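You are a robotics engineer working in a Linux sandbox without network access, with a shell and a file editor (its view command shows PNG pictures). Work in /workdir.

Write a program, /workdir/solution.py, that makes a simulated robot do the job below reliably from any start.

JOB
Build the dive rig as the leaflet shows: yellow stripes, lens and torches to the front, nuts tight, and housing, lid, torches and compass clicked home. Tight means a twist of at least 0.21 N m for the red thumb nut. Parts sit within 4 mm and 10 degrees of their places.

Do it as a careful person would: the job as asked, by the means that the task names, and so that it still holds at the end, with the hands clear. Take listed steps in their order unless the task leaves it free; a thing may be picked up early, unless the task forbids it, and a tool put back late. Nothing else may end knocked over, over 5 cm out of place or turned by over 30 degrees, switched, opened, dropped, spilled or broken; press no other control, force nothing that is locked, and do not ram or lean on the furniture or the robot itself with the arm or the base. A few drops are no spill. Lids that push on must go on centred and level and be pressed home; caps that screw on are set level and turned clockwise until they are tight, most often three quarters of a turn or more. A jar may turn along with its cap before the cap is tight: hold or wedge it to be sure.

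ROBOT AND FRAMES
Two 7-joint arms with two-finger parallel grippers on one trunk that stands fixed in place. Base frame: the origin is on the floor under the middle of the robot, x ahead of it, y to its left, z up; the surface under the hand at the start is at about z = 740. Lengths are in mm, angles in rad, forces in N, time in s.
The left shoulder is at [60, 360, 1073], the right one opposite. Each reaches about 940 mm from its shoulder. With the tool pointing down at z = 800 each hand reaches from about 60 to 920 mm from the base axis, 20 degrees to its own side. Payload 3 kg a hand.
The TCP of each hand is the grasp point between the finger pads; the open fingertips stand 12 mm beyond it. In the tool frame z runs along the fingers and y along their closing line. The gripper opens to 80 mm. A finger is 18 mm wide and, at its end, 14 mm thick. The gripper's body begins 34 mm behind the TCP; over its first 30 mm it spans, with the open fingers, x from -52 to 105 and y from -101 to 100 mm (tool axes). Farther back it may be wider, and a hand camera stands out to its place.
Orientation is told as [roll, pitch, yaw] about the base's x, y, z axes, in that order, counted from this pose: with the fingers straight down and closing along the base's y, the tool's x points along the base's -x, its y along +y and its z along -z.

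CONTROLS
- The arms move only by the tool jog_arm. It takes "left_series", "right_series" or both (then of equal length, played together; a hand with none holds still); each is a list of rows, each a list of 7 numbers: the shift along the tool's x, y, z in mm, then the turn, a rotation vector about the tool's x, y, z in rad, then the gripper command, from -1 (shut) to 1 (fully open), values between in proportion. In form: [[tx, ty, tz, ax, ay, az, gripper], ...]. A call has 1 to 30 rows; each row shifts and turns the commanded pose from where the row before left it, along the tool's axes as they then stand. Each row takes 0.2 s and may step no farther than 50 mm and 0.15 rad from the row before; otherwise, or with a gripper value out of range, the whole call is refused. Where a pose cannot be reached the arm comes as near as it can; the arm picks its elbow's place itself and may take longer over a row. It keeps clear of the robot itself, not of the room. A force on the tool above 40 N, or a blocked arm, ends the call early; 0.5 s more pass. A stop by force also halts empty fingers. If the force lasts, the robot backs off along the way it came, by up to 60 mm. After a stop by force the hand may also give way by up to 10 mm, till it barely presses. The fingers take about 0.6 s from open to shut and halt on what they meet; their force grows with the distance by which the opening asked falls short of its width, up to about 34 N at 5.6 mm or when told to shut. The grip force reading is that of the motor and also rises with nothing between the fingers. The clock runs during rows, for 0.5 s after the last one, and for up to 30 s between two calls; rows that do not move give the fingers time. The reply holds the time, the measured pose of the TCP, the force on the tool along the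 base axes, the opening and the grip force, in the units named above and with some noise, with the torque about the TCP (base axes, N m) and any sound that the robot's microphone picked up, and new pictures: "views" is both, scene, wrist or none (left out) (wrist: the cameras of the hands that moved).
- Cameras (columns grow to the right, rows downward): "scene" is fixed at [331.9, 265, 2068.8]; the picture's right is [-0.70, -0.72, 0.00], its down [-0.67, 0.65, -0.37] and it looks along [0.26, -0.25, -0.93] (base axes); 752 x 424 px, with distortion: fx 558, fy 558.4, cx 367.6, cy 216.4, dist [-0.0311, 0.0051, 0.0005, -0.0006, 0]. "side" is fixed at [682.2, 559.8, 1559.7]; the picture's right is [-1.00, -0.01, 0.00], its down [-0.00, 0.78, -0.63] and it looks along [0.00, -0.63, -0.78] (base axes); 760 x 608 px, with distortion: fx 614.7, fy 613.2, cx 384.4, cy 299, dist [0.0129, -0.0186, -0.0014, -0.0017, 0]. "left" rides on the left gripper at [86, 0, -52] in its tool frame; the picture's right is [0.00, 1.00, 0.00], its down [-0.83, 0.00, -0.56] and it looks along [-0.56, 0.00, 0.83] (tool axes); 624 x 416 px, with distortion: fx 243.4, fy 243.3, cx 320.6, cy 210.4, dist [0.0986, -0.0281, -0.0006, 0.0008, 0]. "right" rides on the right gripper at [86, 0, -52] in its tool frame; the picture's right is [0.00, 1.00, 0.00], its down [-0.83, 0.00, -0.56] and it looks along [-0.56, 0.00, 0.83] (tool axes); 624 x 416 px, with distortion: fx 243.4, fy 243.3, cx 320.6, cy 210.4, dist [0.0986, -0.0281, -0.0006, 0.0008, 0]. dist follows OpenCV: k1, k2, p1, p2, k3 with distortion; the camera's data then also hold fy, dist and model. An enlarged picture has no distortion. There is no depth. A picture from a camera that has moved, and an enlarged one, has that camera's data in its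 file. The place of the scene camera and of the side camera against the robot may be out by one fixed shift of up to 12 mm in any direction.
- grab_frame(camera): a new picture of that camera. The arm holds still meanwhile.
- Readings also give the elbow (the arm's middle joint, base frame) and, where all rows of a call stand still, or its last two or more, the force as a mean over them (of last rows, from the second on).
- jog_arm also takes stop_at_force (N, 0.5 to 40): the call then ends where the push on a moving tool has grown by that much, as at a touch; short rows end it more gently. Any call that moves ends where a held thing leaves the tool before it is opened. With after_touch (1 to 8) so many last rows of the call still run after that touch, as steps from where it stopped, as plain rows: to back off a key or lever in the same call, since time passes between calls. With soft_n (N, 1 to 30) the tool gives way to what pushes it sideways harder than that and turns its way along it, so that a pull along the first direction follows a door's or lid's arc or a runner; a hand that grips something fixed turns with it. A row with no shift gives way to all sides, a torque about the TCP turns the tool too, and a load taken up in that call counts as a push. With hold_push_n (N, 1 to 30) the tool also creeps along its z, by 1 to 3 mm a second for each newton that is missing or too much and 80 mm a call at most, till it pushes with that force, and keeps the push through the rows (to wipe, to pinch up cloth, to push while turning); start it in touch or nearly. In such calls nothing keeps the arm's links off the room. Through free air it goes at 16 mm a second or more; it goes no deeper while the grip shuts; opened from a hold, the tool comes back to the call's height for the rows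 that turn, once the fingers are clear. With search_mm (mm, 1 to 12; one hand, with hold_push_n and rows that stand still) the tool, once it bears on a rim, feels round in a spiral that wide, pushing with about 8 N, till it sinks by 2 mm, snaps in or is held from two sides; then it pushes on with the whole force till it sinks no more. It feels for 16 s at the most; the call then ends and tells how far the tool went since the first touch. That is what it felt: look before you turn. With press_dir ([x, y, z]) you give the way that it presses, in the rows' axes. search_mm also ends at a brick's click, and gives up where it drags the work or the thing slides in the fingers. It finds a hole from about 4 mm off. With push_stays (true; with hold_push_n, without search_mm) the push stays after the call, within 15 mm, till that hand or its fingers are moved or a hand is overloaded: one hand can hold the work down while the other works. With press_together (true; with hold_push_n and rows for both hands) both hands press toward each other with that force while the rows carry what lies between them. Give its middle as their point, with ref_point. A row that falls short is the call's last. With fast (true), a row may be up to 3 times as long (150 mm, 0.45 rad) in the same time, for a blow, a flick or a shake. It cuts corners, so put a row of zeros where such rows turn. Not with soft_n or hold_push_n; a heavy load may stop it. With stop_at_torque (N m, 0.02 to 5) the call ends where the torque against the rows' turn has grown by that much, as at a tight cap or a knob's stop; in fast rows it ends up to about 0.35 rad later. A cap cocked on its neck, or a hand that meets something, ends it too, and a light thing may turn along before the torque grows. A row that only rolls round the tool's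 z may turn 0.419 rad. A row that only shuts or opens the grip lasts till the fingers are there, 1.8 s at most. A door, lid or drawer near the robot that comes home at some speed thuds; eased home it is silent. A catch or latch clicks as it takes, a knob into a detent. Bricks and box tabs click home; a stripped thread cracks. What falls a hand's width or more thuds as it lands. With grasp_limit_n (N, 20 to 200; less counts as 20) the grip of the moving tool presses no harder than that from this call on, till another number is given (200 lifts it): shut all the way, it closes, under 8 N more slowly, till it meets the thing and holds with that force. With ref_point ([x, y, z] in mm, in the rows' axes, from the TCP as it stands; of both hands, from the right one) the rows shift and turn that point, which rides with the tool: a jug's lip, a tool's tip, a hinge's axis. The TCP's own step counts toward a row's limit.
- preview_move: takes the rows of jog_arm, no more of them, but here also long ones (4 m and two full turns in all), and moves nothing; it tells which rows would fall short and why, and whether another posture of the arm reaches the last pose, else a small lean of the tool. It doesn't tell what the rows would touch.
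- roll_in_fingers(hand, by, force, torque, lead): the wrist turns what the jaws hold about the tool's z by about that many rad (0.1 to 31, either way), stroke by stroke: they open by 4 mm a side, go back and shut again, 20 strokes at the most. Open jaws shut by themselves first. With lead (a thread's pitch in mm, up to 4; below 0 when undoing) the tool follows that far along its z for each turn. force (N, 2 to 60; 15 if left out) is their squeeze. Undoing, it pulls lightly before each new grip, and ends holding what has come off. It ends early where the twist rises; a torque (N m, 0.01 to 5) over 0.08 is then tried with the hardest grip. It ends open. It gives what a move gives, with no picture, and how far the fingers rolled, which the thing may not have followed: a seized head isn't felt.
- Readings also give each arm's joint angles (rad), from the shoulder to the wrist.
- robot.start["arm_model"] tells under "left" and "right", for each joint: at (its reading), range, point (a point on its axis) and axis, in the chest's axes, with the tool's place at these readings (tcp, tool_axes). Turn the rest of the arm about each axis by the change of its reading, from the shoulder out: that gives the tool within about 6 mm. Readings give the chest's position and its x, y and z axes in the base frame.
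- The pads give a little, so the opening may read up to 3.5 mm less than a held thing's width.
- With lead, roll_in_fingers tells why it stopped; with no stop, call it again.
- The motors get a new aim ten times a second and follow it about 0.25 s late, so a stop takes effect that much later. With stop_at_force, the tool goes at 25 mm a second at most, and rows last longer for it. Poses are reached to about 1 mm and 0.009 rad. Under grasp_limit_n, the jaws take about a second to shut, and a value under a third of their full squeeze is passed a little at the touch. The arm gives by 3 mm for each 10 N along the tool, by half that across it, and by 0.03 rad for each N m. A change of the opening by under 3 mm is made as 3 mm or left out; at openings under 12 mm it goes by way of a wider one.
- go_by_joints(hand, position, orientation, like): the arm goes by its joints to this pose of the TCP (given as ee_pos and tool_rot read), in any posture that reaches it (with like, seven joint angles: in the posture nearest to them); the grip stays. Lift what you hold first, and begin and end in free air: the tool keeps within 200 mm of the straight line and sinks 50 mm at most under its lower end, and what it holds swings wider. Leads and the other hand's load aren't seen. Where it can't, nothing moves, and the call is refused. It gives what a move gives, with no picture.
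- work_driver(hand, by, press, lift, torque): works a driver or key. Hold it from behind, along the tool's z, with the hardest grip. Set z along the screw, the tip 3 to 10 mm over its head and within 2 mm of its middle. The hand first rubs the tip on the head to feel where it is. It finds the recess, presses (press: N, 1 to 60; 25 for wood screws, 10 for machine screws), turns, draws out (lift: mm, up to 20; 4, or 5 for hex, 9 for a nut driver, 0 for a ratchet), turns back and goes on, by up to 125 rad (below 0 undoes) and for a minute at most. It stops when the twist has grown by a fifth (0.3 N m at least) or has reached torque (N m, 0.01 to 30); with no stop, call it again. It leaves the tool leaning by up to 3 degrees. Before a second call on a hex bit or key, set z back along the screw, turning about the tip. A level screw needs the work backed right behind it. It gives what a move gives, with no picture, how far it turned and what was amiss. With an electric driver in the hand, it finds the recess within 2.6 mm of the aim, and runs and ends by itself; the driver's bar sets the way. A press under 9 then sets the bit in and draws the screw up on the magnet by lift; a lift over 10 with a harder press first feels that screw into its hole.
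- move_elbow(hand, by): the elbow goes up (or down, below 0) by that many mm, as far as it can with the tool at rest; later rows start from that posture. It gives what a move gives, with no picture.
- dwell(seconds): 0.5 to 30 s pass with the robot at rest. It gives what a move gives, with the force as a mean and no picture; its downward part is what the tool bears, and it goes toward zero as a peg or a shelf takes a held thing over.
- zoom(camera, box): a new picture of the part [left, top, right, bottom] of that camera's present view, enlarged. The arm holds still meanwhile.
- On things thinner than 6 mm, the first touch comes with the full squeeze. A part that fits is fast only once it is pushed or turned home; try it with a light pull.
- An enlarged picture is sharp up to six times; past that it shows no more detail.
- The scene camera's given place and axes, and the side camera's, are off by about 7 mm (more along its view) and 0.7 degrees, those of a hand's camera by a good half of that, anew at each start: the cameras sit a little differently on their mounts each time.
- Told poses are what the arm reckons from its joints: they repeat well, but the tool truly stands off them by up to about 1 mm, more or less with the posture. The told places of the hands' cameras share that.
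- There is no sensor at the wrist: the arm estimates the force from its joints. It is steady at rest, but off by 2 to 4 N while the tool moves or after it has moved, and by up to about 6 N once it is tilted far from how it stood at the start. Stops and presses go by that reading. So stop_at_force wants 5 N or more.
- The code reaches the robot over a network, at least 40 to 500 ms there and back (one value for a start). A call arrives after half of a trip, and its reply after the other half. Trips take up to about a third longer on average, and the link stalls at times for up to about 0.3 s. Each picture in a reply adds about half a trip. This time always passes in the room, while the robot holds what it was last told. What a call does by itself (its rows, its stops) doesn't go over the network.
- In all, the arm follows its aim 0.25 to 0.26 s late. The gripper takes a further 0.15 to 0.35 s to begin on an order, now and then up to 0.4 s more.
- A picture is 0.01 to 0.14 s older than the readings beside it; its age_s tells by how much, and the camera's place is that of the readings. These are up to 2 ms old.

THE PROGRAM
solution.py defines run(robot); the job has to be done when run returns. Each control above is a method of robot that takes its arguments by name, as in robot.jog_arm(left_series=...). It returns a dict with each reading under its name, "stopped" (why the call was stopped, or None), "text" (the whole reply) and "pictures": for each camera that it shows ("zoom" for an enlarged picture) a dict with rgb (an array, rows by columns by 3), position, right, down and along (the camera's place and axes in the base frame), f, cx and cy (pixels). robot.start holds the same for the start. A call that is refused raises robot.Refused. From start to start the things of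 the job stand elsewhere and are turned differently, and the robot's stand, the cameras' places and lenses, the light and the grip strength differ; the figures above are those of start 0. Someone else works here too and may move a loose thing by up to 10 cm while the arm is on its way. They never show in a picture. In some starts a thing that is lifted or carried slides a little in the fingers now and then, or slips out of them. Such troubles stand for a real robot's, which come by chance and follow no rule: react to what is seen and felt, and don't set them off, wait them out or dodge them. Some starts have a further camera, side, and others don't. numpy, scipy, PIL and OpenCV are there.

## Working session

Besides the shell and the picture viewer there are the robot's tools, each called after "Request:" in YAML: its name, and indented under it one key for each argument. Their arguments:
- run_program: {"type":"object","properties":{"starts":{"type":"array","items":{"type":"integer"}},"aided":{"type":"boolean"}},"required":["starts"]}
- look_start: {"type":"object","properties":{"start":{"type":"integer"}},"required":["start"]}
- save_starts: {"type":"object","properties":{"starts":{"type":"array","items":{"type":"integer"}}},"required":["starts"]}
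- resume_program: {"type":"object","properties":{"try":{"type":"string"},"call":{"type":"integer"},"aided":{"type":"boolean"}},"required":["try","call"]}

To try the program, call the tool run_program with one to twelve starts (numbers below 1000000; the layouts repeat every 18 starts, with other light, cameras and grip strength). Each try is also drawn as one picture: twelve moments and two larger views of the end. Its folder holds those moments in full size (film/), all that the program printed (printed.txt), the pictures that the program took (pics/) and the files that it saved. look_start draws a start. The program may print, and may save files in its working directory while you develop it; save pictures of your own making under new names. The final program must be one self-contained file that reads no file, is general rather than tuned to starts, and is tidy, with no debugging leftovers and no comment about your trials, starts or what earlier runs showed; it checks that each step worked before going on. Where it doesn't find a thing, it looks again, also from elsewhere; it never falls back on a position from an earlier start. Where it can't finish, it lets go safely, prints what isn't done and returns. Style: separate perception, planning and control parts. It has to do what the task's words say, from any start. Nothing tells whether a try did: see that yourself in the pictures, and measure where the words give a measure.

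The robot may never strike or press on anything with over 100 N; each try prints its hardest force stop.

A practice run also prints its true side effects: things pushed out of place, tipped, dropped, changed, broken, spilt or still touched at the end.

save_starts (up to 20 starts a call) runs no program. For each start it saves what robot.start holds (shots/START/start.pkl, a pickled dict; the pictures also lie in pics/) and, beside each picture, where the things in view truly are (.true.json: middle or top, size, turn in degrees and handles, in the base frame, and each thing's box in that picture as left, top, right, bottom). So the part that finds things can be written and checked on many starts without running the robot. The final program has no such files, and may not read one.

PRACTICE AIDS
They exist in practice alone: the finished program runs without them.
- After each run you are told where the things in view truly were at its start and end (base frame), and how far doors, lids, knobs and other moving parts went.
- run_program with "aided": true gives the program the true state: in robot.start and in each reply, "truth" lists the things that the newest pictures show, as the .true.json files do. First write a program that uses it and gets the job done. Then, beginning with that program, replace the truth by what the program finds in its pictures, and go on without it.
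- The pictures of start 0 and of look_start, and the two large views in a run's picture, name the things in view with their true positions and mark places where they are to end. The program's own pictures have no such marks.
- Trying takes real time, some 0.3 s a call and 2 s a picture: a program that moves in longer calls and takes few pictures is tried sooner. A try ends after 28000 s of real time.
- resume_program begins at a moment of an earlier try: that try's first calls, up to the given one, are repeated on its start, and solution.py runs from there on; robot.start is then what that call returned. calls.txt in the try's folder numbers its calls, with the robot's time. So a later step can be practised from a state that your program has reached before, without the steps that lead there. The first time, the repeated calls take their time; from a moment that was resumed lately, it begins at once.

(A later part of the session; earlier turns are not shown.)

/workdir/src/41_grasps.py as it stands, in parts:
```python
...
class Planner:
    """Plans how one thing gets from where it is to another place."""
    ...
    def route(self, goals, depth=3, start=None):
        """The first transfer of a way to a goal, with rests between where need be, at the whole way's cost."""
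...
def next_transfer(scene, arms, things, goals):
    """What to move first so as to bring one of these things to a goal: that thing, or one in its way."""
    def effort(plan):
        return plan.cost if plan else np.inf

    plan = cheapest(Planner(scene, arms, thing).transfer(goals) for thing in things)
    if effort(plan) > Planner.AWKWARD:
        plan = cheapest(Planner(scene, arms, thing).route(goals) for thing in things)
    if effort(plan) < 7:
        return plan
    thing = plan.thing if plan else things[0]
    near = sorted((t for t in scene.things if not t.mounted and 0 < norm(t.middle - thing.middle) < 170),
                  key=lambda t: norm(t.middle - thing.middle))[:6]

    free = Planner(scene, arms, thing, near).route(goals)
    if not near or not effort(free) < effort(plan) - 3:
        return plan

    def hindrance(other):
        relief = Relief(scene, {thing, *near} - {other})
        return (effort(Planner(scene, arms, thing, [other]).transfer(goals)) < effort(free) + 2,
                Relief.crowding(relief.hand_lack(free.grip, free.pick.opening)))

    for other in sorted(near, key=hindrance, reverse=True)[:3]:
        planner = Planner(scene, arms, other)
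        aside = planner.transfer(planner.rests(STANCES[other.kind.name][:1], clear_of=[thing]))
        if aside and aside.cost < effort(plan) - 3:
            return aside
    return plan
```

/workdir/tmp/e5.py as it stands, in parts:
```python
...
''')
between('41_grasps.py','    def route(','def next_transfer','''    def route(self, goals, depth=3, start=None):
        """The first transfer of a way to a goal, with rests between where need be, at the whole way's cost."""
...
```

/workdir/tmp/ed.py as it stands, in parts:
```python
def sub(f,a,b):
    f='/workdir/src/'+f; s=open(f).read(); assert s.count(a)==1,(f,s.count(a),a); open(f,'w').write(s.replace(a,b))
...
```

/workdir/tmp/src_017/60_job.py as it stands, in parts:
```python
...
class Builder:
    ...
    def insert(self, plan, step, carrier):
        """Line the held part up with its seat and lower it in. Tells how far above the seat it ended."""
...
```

```bash
cd /workdir; cat src/33_scene.py; cat tmp/build.py tmp/hooks.py tmp/tr.sh
```

```text
# ----------------------------------------------------------------------------
# Perception: the scene
# ----------------------------------------------------------------------------


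@dataclass(eq=False)
class Thing:
    kind: Kind
    pose: np.ndarray
    mounted: bool = False
    failed: list = field(default_factory=list)

    @property
    def body(self):
        return self.kind.shape, self.pose

    @property
    def middle(self):
        return apply(self.pose, self.kind.shape.middle)


@dataclass(eq=False)
class Suspect:
    """Something unaccounted for that shows a colour round a pixel and rests lower than top."""
    view: View
    pixel: np.ndarray
    colour: int
    top: float
    middle: np.ndarray = None


class Scene:
    """What is known of the things on the table, and where the lost ones were last."""

    def __init__(self):
        self.fixtures, self.things, self.lost = [], [], []

    def named(self, name, mounted=False):
        return [t for t in self.things if t.kind.name == name and t.mounted == mounted]

    def missing(self, kind):
        return kind.count - sum(t.kind is kind for t in self.things)

    def lose(self, thing):
        if thing in self.things:
            self.things.remove(thing)
            self.lost.append(thing)

    def bodies(self, but=()):
        return [t.body for t in self.things if t not in but]

    @property
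    def bench(self):
        """The place, in front of the trays, at which the rig is built facing the robot."""
        return pose(self.fixtures[0].pose[0, 3] - 250, 0, TABLE, -pi / 2)

    @property
    def table(self):
        """The least and the greatest x and y of the table top. A wall stands along the least y."""
        middle = (self.fixtures[0].pose[:2, 3] + self.fixtures[1].pose[:2, 3]) / 2
        return middle + [-425, -685], middle + [370, 615]

    def floor(self, point):
        for tray in self.fixtures[:2]:
            if (np.abs(apply(inv(tray.pose), point)[:2]) < tray.kind.shape.high[:2]).all():
                return TABLE + TRAY_FLOOR
        return TABLE

    def on_table(self, point):
        """Whether a point is on the table in front of the leaflet."""
        sheet, (low, high) = self.fixtures[2], self.table
        x, y, _ = apply(inv(sheet.pose), point)
        return y < (-8 if abs(x) < sheet.kind.shape.high[0] else 120) and all(low - 20 < point[:2]) and point[1] < high[1]

    def find_fixtures(self, views):
        """Find the two trays, which face the robot, and the leaflet behind them."""
        trays = []
        for kind, side in ((KINDS["first tray"], 1), (KINDS["second tray"], -1)):
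            template = TrayTemplate(kind.shape)
            found = [(*template.best_place(view, pixels, TABLE, (-pi / 2 - 0.1, -pi / 2 + 0.1)), view)
                     for view in views for pixels in patches(view, BEIGE, view.covered([]), 3000)
                     if side * view.on_plane(pixels, TABLE)[:, 1].mean() > 0]
            (x, y, yaw), score, view = max(found, key=lambda f: f[1], default=((0, 0, 0), 0, None))
            if score < 0.35:
                return False
            result = fit_pose([view], [(kind.shape, pose(x, y, TABLE, yaw))], [1, 1, 0, 0, 0, 0.006])
            TRACE(kind.name, score, result)
            trays.append(Thing(kind, result.pose))
        x, y, _ = (trays[0].pose[:3, 3] + trays[1].pose[:3, 3]) / 2
        sheet = Thing(KINDS["leaflet"], pose(x + 180, y - 54, TABLE, -pi / 2))
        result = fit_pose(views, [sheet.body], [5, 3, 0, 0, 0, 0.01])
        TRACE("leaflet", result)
        if result.edges > 0.5:
            sheet.pose = result.pose
        self.fixtures = trays + [sheet]
        return True

    def guesses(self, view, kind, taken):
        """Poses at which a thing of this kind may stand, going by one picture."""
        if kind.key == STEEL:
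            for x, y, _ in ring_centres(view, (22.5, 5.7), TABLE + 13.5, taken):
                yield pose(x, y, TABLE)
            return
        template = (OutlineTemplate if kind.name == "camera" else Template)(kind.shape, pose(), kind.key)
        z = TABLE + TRAY_FLOOR + kind.foot
        for pixels in patches(view, kind.key, taken, 12):
            spots = view.on_plane(pixels, z + template.anchors[:, 2].mean())
            size = norm(spots - spots.mean(axis=0), axis=1).max()
            wanted = norm(template.anchors - template.anchors.mean(axis=0), axis=1).max()
            if not 0.3 * wanted < size < 2 * wanted + 45 or not self.on_table(spots.mean(axis=0)):
                continue
            yaws = (0, 2 * pi / kind.turns if kind.turns else 0)
            (x, y, yaw), score = template.best_place(view, pixels, z, yaws)
            if score > 0.5:
                yield pose(x, y, z, yaw)
                if kind.key == BLUE:
                    yield pose(x, y, z, yaw + pi)

    def refit(self, views, kind, guess, but=(), loose=1.0):
        """The pose of a thing that rests about as guessed."""
        yaw = loose * 2.5 / kind.shape.radius if kind.turns or lean(guess) > 0.1 else 0
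        if kind.name == "bar":
            sigma = [2.5 * loose, 2.5 * loose, 4, 0.1, 0.03, yaw]
            return best_of(fit_pose(views, [(kind.shape, guess @ pose(roll=roll))], sigma, self.bodies(but))
                           for roll in (0, 0.22, -0.22))
        return fit_pose(views, [(kind.shape, guess)], [2 * loose, 2 * loose, 0.3, 0, 0, yaw], self.bodies(but),
                        frame=pose(*apply(guess, kind.shape.middle)))

    def settled(self, view, kind, guess):
        """A guess, set down on what carries it and fitted to the picture."""
        ray = apply(guess, kind.shape.middle) - view.pose[:3, 3]
        for _ in range(2):
            guess = shifted(guess, ray * (self.floor(guess[:3, 3]) + kind.foot - guess[2, 3]) / ray[2])
        return self.refit([view], kind, guess)

    def overlaps(self, kind, T):
        """Whether a thing at this pose would be where another one is known to be."""
        middle = apply(T, kind.shape.middle)
        return any(norm(apply(t.pose, t.kind.shape.surface) - middle, axis=1).min() < 10
                   or norm(t.middle - middle) < 18 for t in self.things)

    def find(self, views, kinds):
        """Add the things of these kinds that the pictures show standing upright."""
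        for kind in kinds:
            if not self.missing(kind):
                continue
            fits = [self.settled(view, kind, guess) for view in views
                    for guess in self.guesses(view, kind, view.covered(self.bodies()))]
            for result in sorted(fits, key=lambda f: -f.score * f.in_picture):
                good = (result.sure and result.in_picture > 0.5
                        and self.on_table(result.pose[:3, 3]) and not self.overlaps(kind, result.pose))
                if good and self.missing(kind):
                    TRACE("found", kind.name, result)
                    self.things.append(Thing(kind, result.pose))

    def top_along(self, view, pixel):
        """The greatest height at which a thing seen at this pixel can rest on what is known."""
        eye = view.pose[:3, 3]
        ray = unit(view.on_plane(pixel[None], TABLE)[0] - eye)
        points = np.concatenate([[[0, 0, TABLE]]] + [apply(T, shape.shell) for shape, T in self.bodies()])
        return points[norm(np.cross(points - eye, ray), axis=1) < 25, 2].max(initial=TABLE + 15) + 3

    def marks(self, view, kind):
        """Pixels, each with a colour of this kind of thing, that no known thing accounts for."""
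        if kind.key == STEEL:
            for z in TABLE + np.array([13.5, 26, 45, 66]):
                for centre in ring_centres(view, (22.5, 5.7), z, view.covered([t.body for t in self.things if t.kind is kind])):
                    yield view.project(centre), STEEL
            return
        for colour in {kind.key, BLACK} & set(kind.shape.colour) if kind.key != BLUE else [BLUE]:
            for pixels in patches(view, colour, view.covered(self.bodies(), colour, 3), 25):
                spots = view.on_plane(pixels, TABLE + 20)
                if kind.shape.radius / 15 < norm(spots - spots.mean(axis=0), axis=1).max() < 2 * kind.shape.radius + 25:
                    yield pixels.mean(axis=0), colour

    def suspects(self, view, kind):
        """What in a picture could be a thing of this kind with any side up, likeliest first."""
        tumbler, found = Tumbler(kind, [view], self.bodies()), []
        for pixel, colour in self.marks(view, kind):
            suspect = Suspect(view, pixel, colour, self.top_along(view, pixel))
            if self.on_table(view.on_plane(pixel[None], TABLE + 15)[0]):
                result = tumbler.best_lie(suspect)
                TRACE("suspect", kind.name, COLOURS[colour], view.on_plane(pixel[None], TABLE + 15)[0].round(), result)
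                if result and result.score > 0.35:
                    suspect.middle = apply(result.pose, kind.shape.middle)
                    found.append((result.evidence, suspect))
        return [suspect for _, suspect in sorted(found, key=lambda pair: -pair[0])]

    def find_fallen(self, views, kind, suspect):
        """Add a thing if these further pictures of a suspect show one. Tells whether they do."""
        result = Tumbler(kind, [suspect.view] + views, self.bodies()).best_lie(suspect, rounds=1)
        TRACE("fallen", kind.name, result)
        if not result or not result.sure:
            return False
        T = result.pose
        if kind.flips and T[2, 2] < 0:
            T = T @ kind.symmetries[-1]
        if not kind.turns:
            T = T @ pose(yaw=np.arctan2(T[2, 1], T[2, 0]))
        lowest = min(apply(T, kind.shape.edge), key=lambda point: point[2])
        gap = lowest[2] - self.floor(lowest)
        thing = Thing(kind, raised(T, -gap) if -3 < gap < 1.5 else T)
        if any(t.kind is kind and norm(t.middle - thing.middle) < 10 for t in self.things):
            return False
        self.things.append(thing)
        return True

    def confirm(self, views, thing):
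        """Bring a loose thing's pose up to date, or note its loss. Tells whether it was seen."""
        result = self.refit(views, thing.kind, thing.pose, but=[thing])
        if result.score < 0.5:
            result = best_of([result, self.refit(views, thing.kind, thing.pose, but=[thing], loose=3.0)])
        TRACE("confirm", thing.kind.name, result)
        if result.sure or result.holds and gap_between(result.pose, thing.pose) < 2.5:
            thing.pose = result.pose
            return True
        if result.count > 60 and result.in_picture > 0.6:
            self.lose(thing)
        return False

    def confirm_round(self, views, thing):
        """Confirm a thing and what is next to it. Tells whether the thing was seen."""
        near = [t for t in self.things if t is not thing and not t.mounted and norm(t.middle - thing.middle) < 140]
        for tray in self.fixtures[:2]:
            if norm(tray.middle - thing.middle) < 200:
                result = fit_pose(views, [tray.body], [1, 1, 0, 0, 0, 0.006], self.bodies())
                TRACE("confirm tray", result)
                tray.pose = result.pose if result.holds else tray.pose
        seen = self.confirm(views, thing)
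        for other in near:
            self.confirm(views, other)
        self.find(views, {t.kind for t in near + [thing] if t not in self.things and lean(t.pose) < 0.01})
        return seen

    def move_rig(self, motion):
        for thing in self.things:
            if thing.mounted:
                thing.pose = motion @ thing.pose

    def find_rig(self, view):
        """Find the rig after it has been moved. Tells whether that worked."""
        plate = (self.named("bar", True) or self.named("base", True))[0]
        template, z, yaw = Template(plate.kind.shape, pose(), BLUE), plate.pose[2, 3], heading(plate.pose)
        loose = view.covered([t.body for t in self.things if not t.mounted])
        places = [template.best_place(view, pixels, z, (yaw - 0.8, yaw + 0.8)) for pixels in patches(view, BLUE, loose, 300)]
        for (x, y, yaw), _ in sorted(places, key=lambda pair: -pair[1])[:3]:
            motion = pose(x, y, z, yaw) @ inv(plate.pose)
            self.move_rig(motion)
            if self.follow_rig([view], 3):
                return True
            self.move_rig(inv(motion))
        return False

    def follow_rig(self, views, loose=1.0):
        """Bring the pose of the rig, with all that is on it, up to date."""
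        plates = self.named("base", True) + self.named("bar", True)
        motion = np.eye(4)
        for scale in sorted({loose, 1.0}, reverse=True):
            others = [(t.kind.shape, motion @ t.pose if t.mounted else t.pose) for t in self.things if t not in plates]
            result = fit_pose(views, [(t.kind.shape, motion @ t.pose) for t in plates],
                              [2 * scale, 2 * scale, 1.2, 0, 0, 0.015 * scale], others)
            motion = result.pose @ inv(plates[0].pose)
            TRACE("rig", result)
        if result.holds:
            self.move_rig(motion)
        return result.holds

    def follow_carrier(self, views, thing):
        """Take up the play that a part has in its seat on the rig."""
        result = fit_pose(views, [thing.body], [0.6, 0.6, 0.3, 0, 0, 0.6 / thing.kind.shape.radius],
                          self.bodies(but=[thing]))
        TRACE("carrier", thing.kind.name, result)
        if result.holds:
            thing.pose = result.pose

    def follow_held(self, views, thing, tool):
        """Bring the pose of a thing in the fingers up to date; the pads keep it centred and square."""
        roll = 0.04 if thing.kind.name == "compass" else 0.008
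        others = self.bodies(but=[thing])

        def attempt(loose, swing=0.0):
            sigma = [1.5 * loose, 0.3, 1.5 * loose, 0.008 * loose, 0.04 * loose, roll]
            guess = tool @ pose(pitch=swing) @ inv(tool) @ thing.pose
            return fit_pose(views, [(thing.kind.shape, guess)], sigma, others, frame=tool)

        result = attempt(1)
        if result.score < 0.58:
            result = best_of([result, attempt(3), attempt(5)])
        if not result.holds:
            result = best_of(attempt(4, swing) for swing in (-0.3, 0.3, -0.6, 0.6))
        TRACE("held", thing.kind.name, result)
        if result.holds:
            thing.pose = result.pose
        return result.holds

    def over_seat(self, views, thing, seat, entry):
        """The pose of a part that was let go over its seat, if it is seen there or above it."""
        others = self.bodies(but=[thing])

        def attempt(height, loose):
            turn = 0.04 if thing.kind.turns else 0
            sigma = loose * np.array([1, 1, 2.5, 0.03, 0.03, turn])
            return fit_pose(views, [(thing.kind.shape, raised(seat, height))], sigma, others)

        result = attempt(0, 1)
        TRACE("seated", thing.kind.name, result)
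        if not result.sure:
            result = best_of([result, *(attempt(height, 2) for height in np.arange(0, entry + 8, 8))])
            TRACE("above", thing.kind.name, result)
        return result.pose if result.holds else None
"""python tmp/build.py [stop=NAME] [resume=RUN:NAME] | final"""
import glob,sys,pickle,re
src=''.join(open(f).read() for f in sorted(glob.glob('/workdir/src/*.py')))
o=dict(a.split('=') for a in sys.argv[1:] if '=' in a)
if 'final' in sys.argv:
    src=re.sub(r'(?m)^ *(TRACE|CHECKPOINT)\(.*\n','',src)
else:
    st=None
    if 'resume' in o:
        d,n=o['resume'].split(':'); s=pickle.load(open(f'/workdir/runs/{d}/states.pkl','rb'))[n]; st=pickle.dumps(s); print('resume at call',s['calls'])
    src+=open('/workdir/tmp/hooks.py').read()+(open('/workdir/tmp/'+o['extra']).read() if 'extra' in o else '')+f'STOP={o.get("stop")!r}\nRESUME={st!r}\n'
compile(src,'solution.py','exec'); open('/workdir/solution.py','w').write(src)


# ---- development hooks ----
import pickle, time, traceback, os
np.set_printoptions(precision=3, suppress=True, linewidth=200)
_LOG = []; _OUT = []; _T0 = time.process_time()
def _fmt(a):
    if isinstance(a, Fit):
        p = '' if a.pose is None else ' @%.1f,%.1f,%.1f y%.1f l%.2f' % (*a.pose[:3, 3], np.degrees(heading(a.pose)), lean(a.pose))
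        return '#%d ' % getattr(a, 'number', -1) + 'e%.2f c%.2f n%d in%.1f x=%s%s' % (a.edges, a.colours, a.count, a.in_picture, ','.join('%.3g' % round(v, 3 if abs(v) < .095 else 2) for v in a.x), p)
    return '%.2f' % a if isinstance(a, float) else str(a)
def TRACE(*a):
    _OUT.append('[%d] ' % len(_LOG) + ' '.join(map(_fmt, a)))
_KNOWN = ('t:', 'left_', 'right_', 'chest ', 'left joints', 'right joints')
class _Rec:
    def __init__(s, robot): s._r = robot; s.start = robot.start; s.Refused = robot.Refused
    def __getattr__(s, name):
        def call(**k):
            r = getattr(s._r, name)(**k)
            _LOG.append((name, k, dict(r)))
            if name not in ('zoom', 'grab_frame'):
                extra = [l for l in r['text'].split('\n') if l.strip() and not l.startswith(_KNOWN + ('stops so far', 'stopped in'))]
                if extra or r['stopped']: TRACE('   !', name, r.get('t'), (r['stopped'] or '')[:110], '|', ' / '.join(extra)[:330])
            return r
        return call
_FITS = []
_view_init, _fit_pose = View.__init__, fit_pose
def _vi(self, *a, **k): _view_init(self, *a, **k); self.number = len(_LOG) - 1
View.__init__ = _vi
def _names(bodies): return [(next((n for n, k in KINDS.items() if k.__dict__.get('shape') is s), None), T) for s, T in bodies]
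def fit_pose(views, bodies, sigma, others=(), frame=None, **o):
    r = _fit_pose(views, bodies, sigma, others, frame, **o); r.number = len(_FITS)
    _FITS.append(dict(views=[(v.number, v.pose, v.grey) for v in views], bodies=_names(bodies), others=_names(others), sigma=sigma, frame=frame, pose=r.pose, score=r.score))
    return r
def _state(b):
    return dict(fix=[(t.kind.name, t.pose) for t in b.scene.fixtures], things=[(t.kind.name, t.pose, t.mounted) for t in b.scene.things],
                arms=[(a.mount, a.grey, a.asked) for a in b.arms], loads=[(b.scene.things.index(a.load), a.in_hand, a.held_width) if a.load in b.scene.things else None for a in b.arms], done={STEPS.index(k): b.scene.things.index(v) for k, v in b.done.items()}, clicked=[STEPS.index(k) for k in b.clicked], lost=[(t.kind.name, t.pose) for t in b.scene.lost], start=_START[0], calls=len(_LOG) + _OFFSET[0])
def _restore(b, st):
    b.scene.fixtures = [Thing(KINDS[n], T) for n, T in st['fix']]; b.scene.things = [Thing(KINDS[n], T, m) for n, T, m in st['things']]
    for a, (m, g, k) in zip(b.arms, st['arms']): a.mount, a.grey, a.asked = m, g, k
    for a, l in zip(b.arms, st.get('loads', ())):
        if l: a.load, a.in_hand, a.held_width = b.scene.things[l[0]], l[1], l[2]
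    b.done = {STEPS[k]: (min(b.scene.named(STEPS[k].part, True), key=lambda t: gap_between(t.pose, b.seat(STEPS[k]))) if v is True else b.scene.things[v]) for k, v in st['done'].items()}
    b.clicked = {STEPS[k] for k in st.get('clicked', [k for k in st['done'] if STEPS[k].clicks])}; b.scene.lost = [Thing(KINDS[n], T) for n, T in st.get('lost', ())]
_STATES = {}; _START = []; _OFFSET = [0]
def CHECKPOINT(b, name):
    name = name or 'T%d' % len(_LOG); _STATES[name] = _state(b); TRACE('=====', name, 't=%s' % b.link.reading['t'], 'cpu %.0f' % (time.process_time() - _T0))
    if name == STOP: raise SystemExit
def run(robot):
    robot = _Rec(robot); st = pickle.loads(RESUME) if RESUME else None
    if st: robot.start = {**st['start'], **robot.start}; _OFFSET[0] = st['calls']
    _START.append({k: v for k, v in robot.start.items() if k not in ('pictures', 'truth')})
    try:
        b = Builder(robot)
        if st:
            _restore(b, st)
            for a in b.arms: b.persist(b.empty_hand, a)
        try: b.build()
        except Trouble as e: _OUT.append('GAVE UP %s' % e); print(_OUT[-1])
        b.withdraw(); print('not done', b.not_done())
    except SystemExit: pass
    except Trouble as e: _OUT.append('GAVE UP %s' % e); print(_OUT[-1])
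    except BaseException: _OUT.append(traceback.format_exc()[-1200:]); print(_OUT[-1][-200:])
    finally:
        open('trace.txt', 'w').write('\n'.join(_OUT) + '\n'); pickle.dump(_STATES, open('states.pkl', 'wb'))
        for n, k, r in _LOG:
            for p in r['pictures'].values(): p['rgb'] = cv2.imencode('.jpg', np.asarray(p['rgb']), [1, 97])[1]
        pickle.dump((_START[0], _LOG, _FITS), open('log.pkl', 'wb')); print('calls', len(_LOG), 't', b.link.reading['t'], 'cpu %.0f' % (time.process_time() - _T0))
#!/bin/bash
# tr.sh RUN [from-pattern] [to-pattern]
sed -n "/${2:-.}/,/${3:-ZZZ}/p" /workdir/runs/$1*/trace.txt | grep -v "confirm\|^   *[~^Fsr]" | sed 's/ @.*//; s/stopped in row.*|/STOP |/' | cut -c1-${W:-150}
```

```bash
cd /workdir; python - <<'E'
import sys; sys.path.insert(0,'tmp')
from ed import sub
sub('41_grasps.py' if False else '41_grasps.py','''[:6]

    free = Planner(scene, arms, thing, near).route(goals)
    if not near or not effort(free) < effort(plan) - 3:''','''[:6]
    free = near and Planner(scene, arms, thing, near).route(goals)
    if not effort(free) < effort(plan) - 3:''')
E
cat tmp/ed.py; python tmp/build.py; tail -c 200 solution.py; ls runs | tail -12; df -h /workdir | tail -1
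```

```text
def sub(f,a,b):
    f='/workdir/src/'+f; s=open(f).read(); assert s.count(a)==1,(f,s.count(a),a); open(f,'w').write(s.replace(a,b))
def between(f,a,b,new):
    """replace from a up to (not including) b; b=None: to the end"""
    f='/workdir/src/'+f; s=open(f).read(); assert s.count(a)==1,(f,s.count(a),a); i=s.index(a); j=len(s) if b is None else s.index(b,i+1); open(f,'w').write(s[:i]+new+s[j:])
, [1, 97])[1]
        pickle.dump((_START[0], _LOG, _FITS), open('log.pkl', 'wb')); print('calls', len(_LOG), 't', b.link.reading['t'], 'cpu %.0f' % (time.process_time() - _T0))
STOP=None
RESUME=None
020_start5
020_start9
021_start1
022_start1
023_start20
023_start21
023_start23
023_start24
023_start25
023_start28
023_start30
023_start31
/dev/vda        252G  3.6G   78G   5% /
```

Request:
run_program:
  starts: [49,67,22,26,27,29,32,33]

```text
start 49: the program ran to its end; ended at 1109 s after 632 calls; force stops 0; side effects: none; picture: runs/024_start49/film.png
truly, at the start (base frame, mm): blue rig base middle [685.0, 10.0, 805.0], turned -1.0 degrees; steel trim weight middle [830.0, 362.0, 750.0], turned 44.0 degrees; black hand grip middle [686.0, 300.0, 786.0], turned 95.0 degrees; steel trim weight middle [648.0, 176.0, 746.0], turned 123.0 degrees; black hand grip middle [717.0, 241.0, 786.0], turned 121.0 degrees; white rig camera middle [685.0, 385.0, 766.0], turned -90.0 degrees; orange slide filter middle [635.0, 273.0, 766.0], turned -90.0 degrees; blue top bar middle [723.0, -307.0, 771.0], turned 0.0 degrees; yellow float middle [843.0, -79.0, 762.0], turned 82.0 degrees; yellow float middle [735.0, -145.0, 766.0], turned 55.0 degrees; open-top rig housing middle [748.0, 385.0, 763.0], turned -90.0 degrees; teal housing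 lid middle [623.0, 385.0, 752.0], turned -90.0 degrees; red thumb nut middle [673.0, -157.0, 752.0], turned -90.0 degrees; red thumb nut middle [673.0, -225.0, 752.0], turned -90.0 degrees; black dive torch middle [819.0, -163.0, 779.0], turned -90.0 degrees; black dive torch middle [819.0, -231.0, 779.0], turned -90.0 degrees
truly, at the end (base frame, mm): blue rig base middle [476.0, 0.0, 805.0], turned -94.0 degrees; steel trim weight middle [469.0, -92.0, 758.0], turned -156.0 degrees; black hand grip middle [469.0, -91.0, 806.0], turned -77.0 degrees; steel trim weight middle [484.0, 92.0, 758.0], turned 59.0 degrees; black hand grip middle [483.0, 91.0, 806.0], turned 116.0 degrees; white rig camera middle [480.0, 0.0, 778.0], turned -92.0 degrees; orange slide filter middle [458.0, 1.0, 785.0], turned 86.0 degrees; blue top bar middle [477.0, 0.0, 865.0], turned -94.0 degrees; yellow float middle [473.0, -45.0, 878.0], turned -133.0 degrees; yellow float middle [480.0, 46.0, 878.0], turned 50.0 degrees; open-top rig housing middle [476.0, 0.0, 771.0], turned -94.0 degrees; teal housing lid middle [480.0, 0.0, 798.0], turned 85.0 degrees; red thumb nut middle [469.0, -92.0, 864.0], turned -144.0 degrees; red thumb nut middle [483.0, 92.0, 864.0], turned -118.0 degrees; black dive torch middle [467.0, -133.0, 879.0], turned -95.0 degrees; black dive torch middle [487.0, 134.0, 879.0], turned -94.0 degrees
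Trying again: the left arm did not get through (stopped in row 6 (left hand): the held thing left the tool; the commanded pose is now the measured one).
Trying again: the grip did not come up with the hand.
not done []
calls 632 t 1109.0 cpu 136

start 67: the program ran to its end; ended at 1057 s after 618 calls; force stops 0; side effects: none; picture: runs/024_start67/film.png
truly, at the start (base frame, mm): blue rig base middle [685.0, 10.0, 805.0], turned -1.0 degrees; steel trim weight middle [830.0, 362.0, 750.0], turned 44.0 degrees; black hand grip middle [686.0, 300.0, 786.0], turned 95.0 degrees; steel trim weight middle [648.0, 176.0, 746.0], turned 123.0 degrees; black hand grip middle [717.0, 241.0, 786.0], turned 121.0 degrees; white rig camera middle [685.0, 385.0, 766.0], turned -90.0 degrees; orange slide filter middle [635.0, 273.0, 766.0], turned -90.0 degrees; blue top bar middle [723.0, -307.0, 771.0], turned 0.0 degrees; yellow float middle [843.0, -79.0, 762.0], turned 82.0 degrees; yellow float middle [735.0, -145.0, 766.0], turned 55.0 degrees; open-top rig housing middle [748.0, 385.0, 763.0], turned -90.0 degrees; teal housing lid middle [623.0, 385.0, 752.0], turned -90.0 degrees; red thumb nut middle [673.0, -157.0, 752.0], turned -90.0 degrees; red thumb nut middle [673.0, -225.0, 752.0], turned -90.0 degrees; black dive torch middle [819.0, -163.0, 779.0], turned -90.0 degrees; black dive torch middle [819.0, -231.0, 779.0], turned -90.0 degrees
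truly, at the end (base frame, mm): blue rig base middle [472.0, 2.0, 805.0], turned -91.0 degrees; steel trim weight middle [472.0, -90.0, 758.0], turned 12.0 degrees; black hand grip middle [471.0, -91.0, 806.0], turned -86.0 degrees; steel trim weight middle [473.0, 94.0, 758.0], turned 63.0 degrees; black hand grip middle [473.0, 93.0, 806.0], turned 119.0 degrees; white rig camera middle [475.0, 2.0, 778.0], turned -91.0 degrees; orange slide filter middle [453.0, -1.0, 795.0], turned -91.0 degrees; blue top bar middle [472.0, 2.0, 865.0], turned -91.0 degrees; yellow float middle [471.0, -45.0, 878.0], turned 52.0 degrees; yellow float middle [473.0, 47.0, 878.0], turned 54.0 degrees; open-top rig housing middle [471.0, 2.0, 771.0], turned -91.0 degrees; teal housing lid middle [476.0, 2.0, 798.0], turned 89.0 degrees; red thumb nut middle [471.0, -90.0, 864.0], turned 156.0 degrees; red thumb nut middle [473.0, 94.0, 864.0], turned -172.0 degrees; black dive torch middle [471.0, -132.0, 879.0], turned -91.0 degrees; black dive torch middle [474.0, 136.0, 879.0], turned -90.0 degrees
not done []
calls 618 t 1056.6 cpu 125

start 22: the program ran to its end; ended at 1125 s after 614 calls; force stops 0; side effects: none; picture: runs/024_start22/film.png
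truly, at the start (base frame, mm): blue rig base middle [625.0, -5.0, 805.0], turned 51.0 degrees; steel trim weight middle [771.0, 222.0, 750.0], turned -92.0 degrees; black hand grip middle [760.0, 343.0, 786.0], turned 22.0 degrees; steel trim weight middle [705.0, 225.0, 750.0], turned -92.0 degrees; black hand grip middle [649.0, 232.0, 786.0], turned 35.0 degrees; white rig camera middle [763.0, 133.0, 762.0], turned -93.0 degrees; orange slide filter middle [583.0, 233.0, 766.0], turned -92.0 degrees; blue top bar middle [626.0, -407.0, 767.0], turned -1.0 degrees; yellow float middle [798.0, -137.0, 762.0], turned -136.0 degrees; yellow float middle [686.0, -250.0, 766.0], turned -171.0 degrees; open-top rig housing middle [700.0, 341.0, 763.0], turned -92.0 degrees; teal housing lid middle [575.0, 345.0, 752.0], turned -92.0 degrees; red thumb nut middle [623.0, -205.0, 752.0], turned 14.0 degrees; red thumb nut middle [622.0, -283.0, 752.0], turned -88.0 degrees; black dive torch middle [766.0, -216.0, 779.0], turned -88.0 degrees; black dive torch middle [768.0, -284.0, 779.0], turned -88.0 degrees
truly, at the end (base frame, mm): blue rig base middle [415.0, 4.0, 805.0], turned -93.0 degrees; steel trim weight middle [410.0, -87.0, 758.0], turned -51.0 degrees; black hand grip middle [420.0, 95.0, 806.0], turned -101.0 degrees; steel trim weight middle [421.0, 96.0, 758.0], turned 39.0 degrees; black hand grip middle [410.0, -88.0, 806.0], turned -89.0 degrees; white rig camera middle [418.0, 5.0, 778.0], turned -93.0 degrees; orange slide filter middle [396.0, 6.0, 785.0], turned 86.0 degrees; blue top bar middle [416.0, 4.0, 865.0], turned -93.0 degrees; yellow float middle [414.0, -41.0, 878.0], turned -170.0 degrees; yellow float middle [418.0, 50.0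, 878.0], turned -174.0 degrees; open-top rig housing middle [414.0, 4.0, 771.0], turned -94.0 degrees; teal housing lid middle [419.0, 4.0, 798.0], turned 86.0 degrees; red thumb nut middle [410.0, -88.0, 864.0], turned -73.0 degrees; red thumb nut middle [421.0, 96.0, 864.0], turned -76.0 degrees; black dive torch middle [408.0, -129.0, 879.0], turned -93.0 degrees; black dive torch middle [423.0, 138.0, 879.0], turned -93.0 degrees
not done []
calls 614 t 1125.3 cpu 148

start 26: the program ran to its end; ended at 1075 s after 599 calls; force stops 0; side effects: none; picture: runs/024_start26/film.png
truly, at the start (base frame, mm): blue rig base middle [640.0, -54.0, 805.0], turned -172.0 degrees; steel trim weight middle [756.0, 108.0, 750.0], turned -40.0 degrees; black hand grip middle [777.0, 241.0, 786.0], turned -90.0 degrees; steel trim weight middle [644.0, 117.0, 750.0], turned -65.0 degrees; black hand grip middle [605.0, 39.0, 782.0], turned -76.0 degrees; white rig camera middle [635.0, 235.0, 766.0], turned -90.0 degrees; orange slide filter middle [585.0, 123.0, 766.0], turned -90.0 degrees; blue top bar middle [705.0, -495.0, 769.0], turned 175.0 degrees; yellow float middle [704.0, -343.0, 766.0], turned 49.0 degrees; yellow float middle [771.0, -226.0, 762.0], turned 110.0 degrees; open-top rig housing middle [698.0, 235.0, 763.0], turned -90.0 degrees; teal housing lid middle [573.0, 235.0, 752.0], turned -90.0 degrees; red thumb nut middle [623.0, -307.0, 752.0], turned -90.0 degrees; red thumb nut middle [637.0, -378.0, 752.0], turned 164.0 degrees; black dive torch middle [769.0, -313.0, 779.0], turned -90.0 degrees; black dive torch middle [769.0, -381.0, 779.0], turned -90.0 degrees
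truly, at the end (base frame, mm): blue rig base middle [420.0, 2.0, 805.0], turned -90.0 degrees; steel trim weight middle [420.0, 94.0, 758.0], turned 65.0 degrees; black hand grip middle [421.0, -89.0, 806.0], turned -90.0 degrees; steel trim weight middle [421.0, -90.0, 758.0], turned 71.0 degrees; black hand grip middle [420.0, 94.0, 806.0], turned -76.0 degrees; white rig camera middle [424.0, 2.0, 778.0], turned -89.0 degrees; orange slide filter middle [401.0, 2.0, 785.0], turned 90.0 degrees; blue top bar middle [421.0, 2.0, 865.0], turned -90.0 degrees; yellow float middle [421.0, 47.0, 878.0], turned 48.0 degrees; yellow float middle [422.0, -44.0, 878.0], turned 65.0 degrees; open-top rig housing middle [419.0, 2.0, 771.0], turned -90.0 degrees; teal housing lid middle [424.0, 2.0, 798.0], turned 90.0 degrees; red thumb nut middle [420.0, -90.0, 864.0], turned -158.0 degrees; red thumb nut middle [420.0, 94.0, 864.0], turned 111.0 degrees; black dive torch middle [421.0, 136.0, 879.0], turned -90.0 degrees; black dive torch middle [421.0, -132.0, 879.0], turned -90.0 degrees
not done []
calls 599 t 1075.2 cpu 127

start 27: the program ran to its end; ended at 1075 s after 605 calls; force stops 0; side effects: none; picture: runs/024_start27/film.png
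truly, at the start (base frame, mm): blue rig base middle [620.0, -4.0, 805.0], turned -16.0 degrees; steel trim weight middle [561.0, 147.0, 746.0], turned 176.0 degrees; black hand grip middle [641.0, 251.0, 786.0], turned 58.0 degrees; steel trim weight middle [703.0, 241.0, 750.0], turned -91.0 degrees; black hand grip middle [738.0, 134.0, 782.0], turned -120.0 degrees; white rig camera middle [789.0, 222.0, 766.0], turned 88.0 degrees; orange slide filter middle [585.0, 223.0, 766.0], turned -90.0 degrees; blue top bar middle [715.0, -358.0, 771.0], turned -176.0 degrees; yellow float middle [604.0, -129.0, 762.0], turned -160.0 degrees; yellow float middle [699.0, -255.0, 766.0], turned -135.0 degrees; open-top rig housing middle [698.0, 335.0, 763.0], turned -90.0 degrees; teal housing lid middle [573.0, 335.0, 752.0], turned -90.0 degrees; red thumb nut middle [623.0, -207.0, 752.0], turned -90.0 degrees; red thumb nut middle [623.0, -275.0, 752.0], turned -90.0 degrees; black dive torch middle [769.0, -213.0, 779.0], turned -90.0 degrees; black dive torch middle [769.0, -281.0, 779.0], turned -90.0 degrees
truly, at the end (base frame, mm): blue rig base middle [422.0, 2.0, 805.0], turned -93.0 degrees; steel trim weight middle [427.0, 93.0, 758.0], turned -97.0 degrees; black hand grip middle [427.0, 94.0, 806.0], turned 55.0 degrees; steel trim weight middle [418.0, -90.0, 758.0], turned 146.0 degrees; black hand grip middle [417.0, -91.0, 806.0], turned -124.0 degrees; white rig camera middle [426.0, 1.0, 778.0], turned -93.0 degrees; orange slide filter middle [403.0, 3.0, 785.0], turned -93.0 degrees; blue top bar middle [423.0, 2.0, 865.0], turned -93.0 degrees; yellow float middle [421.0, -44.0, 878.0], turned -163.0 degrees; yellow float middle [425.0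, 48.0, 878.0], turned -139.0 degrees; open-top rig housing middle [422.0, 2.0, 771.0], turned -93.0 degrees; teal housing lid middle [426.0, 1.0, 798.0], turned -93.0 degrees; red thumb nut middle [418.0, -90.0, 864.0], turned -159.0 degrees; red thumb nut middle [427.0, 94.0, 864.0], turned -85.0 degrees; black dive torch middle [430.0, 136.0, 879.0], turned -93.0 degrees; black dive torch middle [416.0, -132.0, 879.0], turned -93.0 degrees
not done []
calls 605 t 1075.2 cpu 131

start 29: the program ran to its end; ended at 1036 s after 602 calls; force stops 0; side effects: none; picture: runs/024_start29/film.png
truly, at the start (base frame, mm): blue rig base middle [784.0, -72.0, 805.0], turned -19.0 degrees; steel trim weight middle [775.0, 84.0, 746.0], turned -36.0 degrees; black hand grip middle [693.0, 103.0, 782.0], turned -125.0 degrees; steel trim weight middle [816.0, 178.0, 750.0], turned 131.0 degrees; black hand grip middle [877.0, 235.0, 786.0], turned -90.0 degrees; white rig camera middle [724.0, 233.0, 766.0], turned -98.0 degrees; orange slide filter middle [685.0, 173.0, 766.0], turned -90.0 degrees; blue top bar middle [806.0, -423.0, 771.0], turned 12.0 degrees; yellow float middle [755.0, -199.0, 762.0], turned -93.0 degrees; yellow float middle [801.0, -317.0, 766.0], turned -57.0 degrees; open-top rig housing middle [798.0, 285.0, 763.0], turned -90.0 degrees; teal housing lid middle [673.0, 285.0, 752.0], turned -90.0 degrees; red thumb nut middle [740.0, -254.0, 752.0], turned 109.0 degrees; red thumb nut middle [723.0, -325.0, 752.0], turned -90.0 degrees; black dive torch middle [869.0, -263.0, 779.0], turned -90.0 degrees; black dive torch middle [869.0, -331.0, 779.0], turned -90.0 degrees
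truly, at the end (base frame, mm): blue rig base middle [520.0, 3.0, 805.0], turned -89.0 degrees; steel trim weight middle [522.0, -89.0, 758.0], turned 25.0 degrees; black hand grip middle [519.0, 94.0, 806.0], turned -125.0 degrees; steel trim weight middle [519.0, 95.0, 758.0], turned 86.0 degrees; black hand grip middle [520.0, -89.0, 806.0], turned -89.0 degrees; white rig camera middle [523.0, 3.0, 778.0], turned -90.0 degrees; orange slide filter middle [500.0, 2.0, 785.0], turned 91.0 degrees; blue top bar middle [520.0, 3.0, 865.0], turned -89.0 degrees; yellow float middle [520.0, -43.0, 878.0], turned -93.0 degrees; yellow float middle [520.0, 49.0, 878.0], turned -56.0 degrees; open-top rig housing middle [519.0, 3.0, 771.0], turned -90.0 degrees; teal housing lid middle [524.0, 3.0, 798.0], turned 90.0 degrees; red thumb nut middle [521.0, -89.0, 864.0], turned 116.0 degrees; red thumb nut middle [519.0, 95.0, 864.0], turned -142.0 degrees; black dive torch middle [522.0, -131.0, 879.0], turned -89.0 degrees; black dive torch middle [518.0, 137.0, 879.0], turned -89.0 degrees
not done []
calls 602 t 1036.1 cpu 115

start 32: the program ran to its end; ended at 1109 s after 586 calls; force stops 0; side effects: none; picture: runs/024_start32/film.png
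truly, at the start (base frame, mm): blue rig base middle [675.0, -35.0, 805.0], turned -93.0 degrees; steel trim weight middle [773.0, 169.0, 750.0], turned -90.0 degrees; black hand grip middle [777.0, 291.0, 786.0], turned -90.0 degrees; steel trim weight middle [702.0, 149.0, 750.0], turned 153.0 degrees; black hand grip middle [635.0, 239.0, 786.0], turned -5.0 degrees; white rig camera middle [755.0, 73.0, 762.0], turned -88.0 degrees; orange slide filter middle [585.0, 173.0, 766.0], turned -90.0 degrees; blue top bar middle [669.0, -451.0, 769.0], turned -178.0 degrees; yellow float middle [781.0, -192.0, 762.0], turned 68.0 degrees; yellow float middle [706.0, -366.0, 766.0], turned -3.0 degrees; open-top rig housing middle [698.0, 285.0, 763.0], turned -90.0 degrees; teal housing lid middle [587.0, 297.0, 752.0], turned 11.0 degrees; red thumb nut middle [623.0, -265.0, 752.0], turned -88.0 degrees; red thumb nut middle [624.0, -333.0, 752.0], turned -88.0 degrees; black dive torch middle [769.0, -267.0, 779.0], turned -88.0 degrees; black dive torch middle [771.0, -335.0, 779.0], turned -88.0 degrees
truly, at the end (base frame, mm): blue rig base middle [420.0, 4.0, 805.0], turned -91.0 degrees; steel trim weight middle [418.0, -88.0, 758.0], turned 59.0 degrees; black hand grip middle [418.0, -88.0, 806.0], turned 88.0 degrees; steel trim weight middle [422.0, 96.0, 758.0], turned -103.0 degrees; black hand grip middle [423.0, 96.0, 806.0], turned -6.0 degrees; white rig camera middle [424.0, 3.0, 778.0], turned -93.0 degrees; orange slide filter middle [401.0, 4.0, 785.0], turned 89.0 degrees; blue top bar middle [421.0, 4.0, 865.0], turned -91.0 degrees; yellow float middle [420.0, -42.0, 878.0], turned 22.0 degrees; yellow float middle [422.0, 50.0, 878.0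], turned -4.0 degrees; open-top rig housing middle [420.0, 4.0, 771.0], turned -91.0 degrees; teal housing lid middle [424.0, 4.0, 798.0], turned -91.0 degrees; red thumb nut middle [419.0, -88.0, 864.0], turned -154.0 degrees; red thumb nut middle [422.0, 96.0, 864.0], turned -142.0 degrees; black dive torch middle [424.0, 138.0, 879.0], turned -92.0 degrees; black dive torch middle [418.0, -130.0, 879.0], turned -91.0 degrees
not done []
calls 586 t 1109.2 cpu 132

start 33: the program ran to its end; ended at 1040 s after 566 calls; force stops 0; side effects: none; picture: runs/024_start33/film.png
truly, at the start (base frame, mm): blue rig base middle [636.0, 36.0, 805.0], turned -132.0 degrees; steel trim weight middle [786.0, 120.0, 746.0], turned 11.0 degrees; black hand grip middle [795.0, 239.0, 786.0], turned -98.0 degrees; steel trim weight middle [674.0, 230.0, 750.0], turned 140.0 degrees; black hand grip middle [744.0, 196.0, 786.0], turned -2.0 degrees; white rig camera middle [635.0, 335.0, 766.0], turned -90.0 degrees; orange slide filter middle [585.0, 223.0, 766.0], turned -90.0 degrees; blue top bar middle [703.0, -362.0, 771.0], turned 8.0 degrees; yellow float middle [677.0, -137.0, 762.0], turned -179.0 degrees; yellow float middle [783.0, -119.0, 762.0], turned 166.0 degrees; open-top rig housing middle [698.0, 335.0, 763.0], turned -90.0 degrees; teal housing lid middle [573.0, 335.0, 752.0], turned -90.0 degrees; red thumb nut middle [623.0, -207.0, 752.0], turned -90.0 degrees; red thumb nut middle [623.0, -275.0, 752.0], turned -90.0 degrees; black dive torch middle [769.0, -213.0, 779.0], turned -90.0 degrees; black dive torch middle [769.0, -281.0, 779.0], turned -90.0 degrees
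truly, at the end (base frame, mm): blue rig base middle [420.0, 1.0, 805.0], turned -89.0 degrees; steel trim weight middle [420.0, 93.0, 758.0], turned 36.0 degrees; black hand grip middle [420.0, 92.0, 806.0], turned -97.0 degrees; steel trim weight middle [421.0, -91.0, 758.0], turned -25.0 degrees; black hand grip middle [422.0, -92.0, 806.0], turned -1.0 degrees; white rig camera middle [424.0, 0.0, 778.0], turned -89.0 degrees; orange slide filter middle [401.0, 0.0, 785.0], turned 91.0 degrees; blue top bar middle [421.0, 0.0, 865.0], turned -89.0 degrees; yellow float middle [421.0, 46.0, 878.0], turned -179.0 degrees; yellow float middle [421.0, -47.0, 878.0], turned 122.0 degrees; open-top rig housing middle [420.0, 1.0, 771.0], turned -89.0 degrees; teal housing lid middle [424.0, 1.0, 798.0], turned 90.0 degrees; red thumb nut middle [422.0, -91.0, 864.0], turned -150.0 degrees; red thumb nut middle [419.0, 93.0, 864.0], turned -141.0 degrees; black dive torch middle [423.0, -134.0, 879.0], turned -89.0 degrees; black dive torch middle [420.0, 134.0, 879.0], turned -89.0 degrees
not done []
calls 566 t 1040.1 cpu 105
```

```bash
cd /workdir; W=190 bash tmp/tr.sh 024_start67 "3_filter" "4_weight" | head -50; cat tmp/v.py
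```

```text
[116] ===== 3_filter t=234.4 cpu 55
[116] plan grip False 1.10 0.00 w 29.40
[120] take grip left [684.73 300.69 823.13   3.14  -0.    -0.37] 45 [-63.6 -61.3]
[125] gripped 29.20 [0.3 0.4 1. ]
[129] held grip #221 e0.85 c1.00 n201 in1.0 x=0.019,-0.064,-0.54,-0.007,-0.005,-0.003
[131]    ! jog_arm 280.40 STOP | 
[131] set down [0.6 0.1 0.2] 1.40
[134] plan filter True 2.60 17.78 w 4
[137] take filter left [634.59 274.01 789.62   1.55  -0.37   0.01] 20 [-18.3 -57.2]
[142] gripped 3.00 [ 0.1 -0.3  0.6]
[146] held filter #228 e0.80 c0.89 n112 in1.0 x=0.48,-0.002,-0.37,0.002,-0.004,0.001
[146] rig #229 e0.77 c0.93 n540 in1.0 x=-0.68,-0.1,0.018,-0.002
[146] carrier housing #230 e0.84 c0.84 n290 in1.0 x=-0.039,-0.08,-0.002,0.001
[146] miss [-0.96  1.26] [ 0.003  0.005 -0.001] 59.88
[149] held filter #232 e0.75 c0.86 n104 in1.0 x=-5.34,-0.14,3.49,0.005,-0.066,-0.006
[149] rig #234 e0.75 c0.85 n514 in0.9 x=0.024,-0.21,0.062,0
[149] carrier housing #235 e0.81 c0.55 n281 in1.0 x=0.2,-0.088,-0.058,0.003
[149] miss [-0.31 -3.83] [-0.07   0.001 -0.005] 23.73
[152] held filter #236 e0.78 c0.77 n104 in1.0 x=-0.39,0.028,0.21,0,-0.003,-0.001
[152] rig #237 e0.74 c0.79 n532 in0.9 x=-0.23,-0.004,0.093,0
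[152] carrier housing #238 e0.79 c0.45 n248 in1.0 x=-0.048,-0.003,-0.024,-0.001
[152] miss [-0.29  0.03] [-0.001 -0.002  0.001] 28.58
[152] drop 17.78 17.39
[155] inserted 17.80 [ 2.4 -0.5  1.1] 0.40
[159] seated filter #239 e0.73 c0.89 n132 in1.0 x=-0.019,1.24,1.97,0.019,-0,0.003
[159] ===== 4_weight t=316.5 cpu 70
"""v.py RUN fits... -> m1.png ; v.py RUN c A B ; v.py RUN p calls..."""
from dev import *
R=Run(sys.argv[1]); a=sys.argv[2:]
if a[0]=='c': R.calls(int(a[1]),int(a[2]))
elif a[0]=='p': sheet([R.view(int(n)-1).rgb[::-1,::-1,::-1] for n in a[1:]],'/workdir/tmp/m1.png',2,a[1:])
else:
    ims=[(im,k) for k in a for im in R.show(int(k))]; sheet([i for i,k in ims],'/workdir/tmp/m1.png',2,[k for i,k in ims])
```

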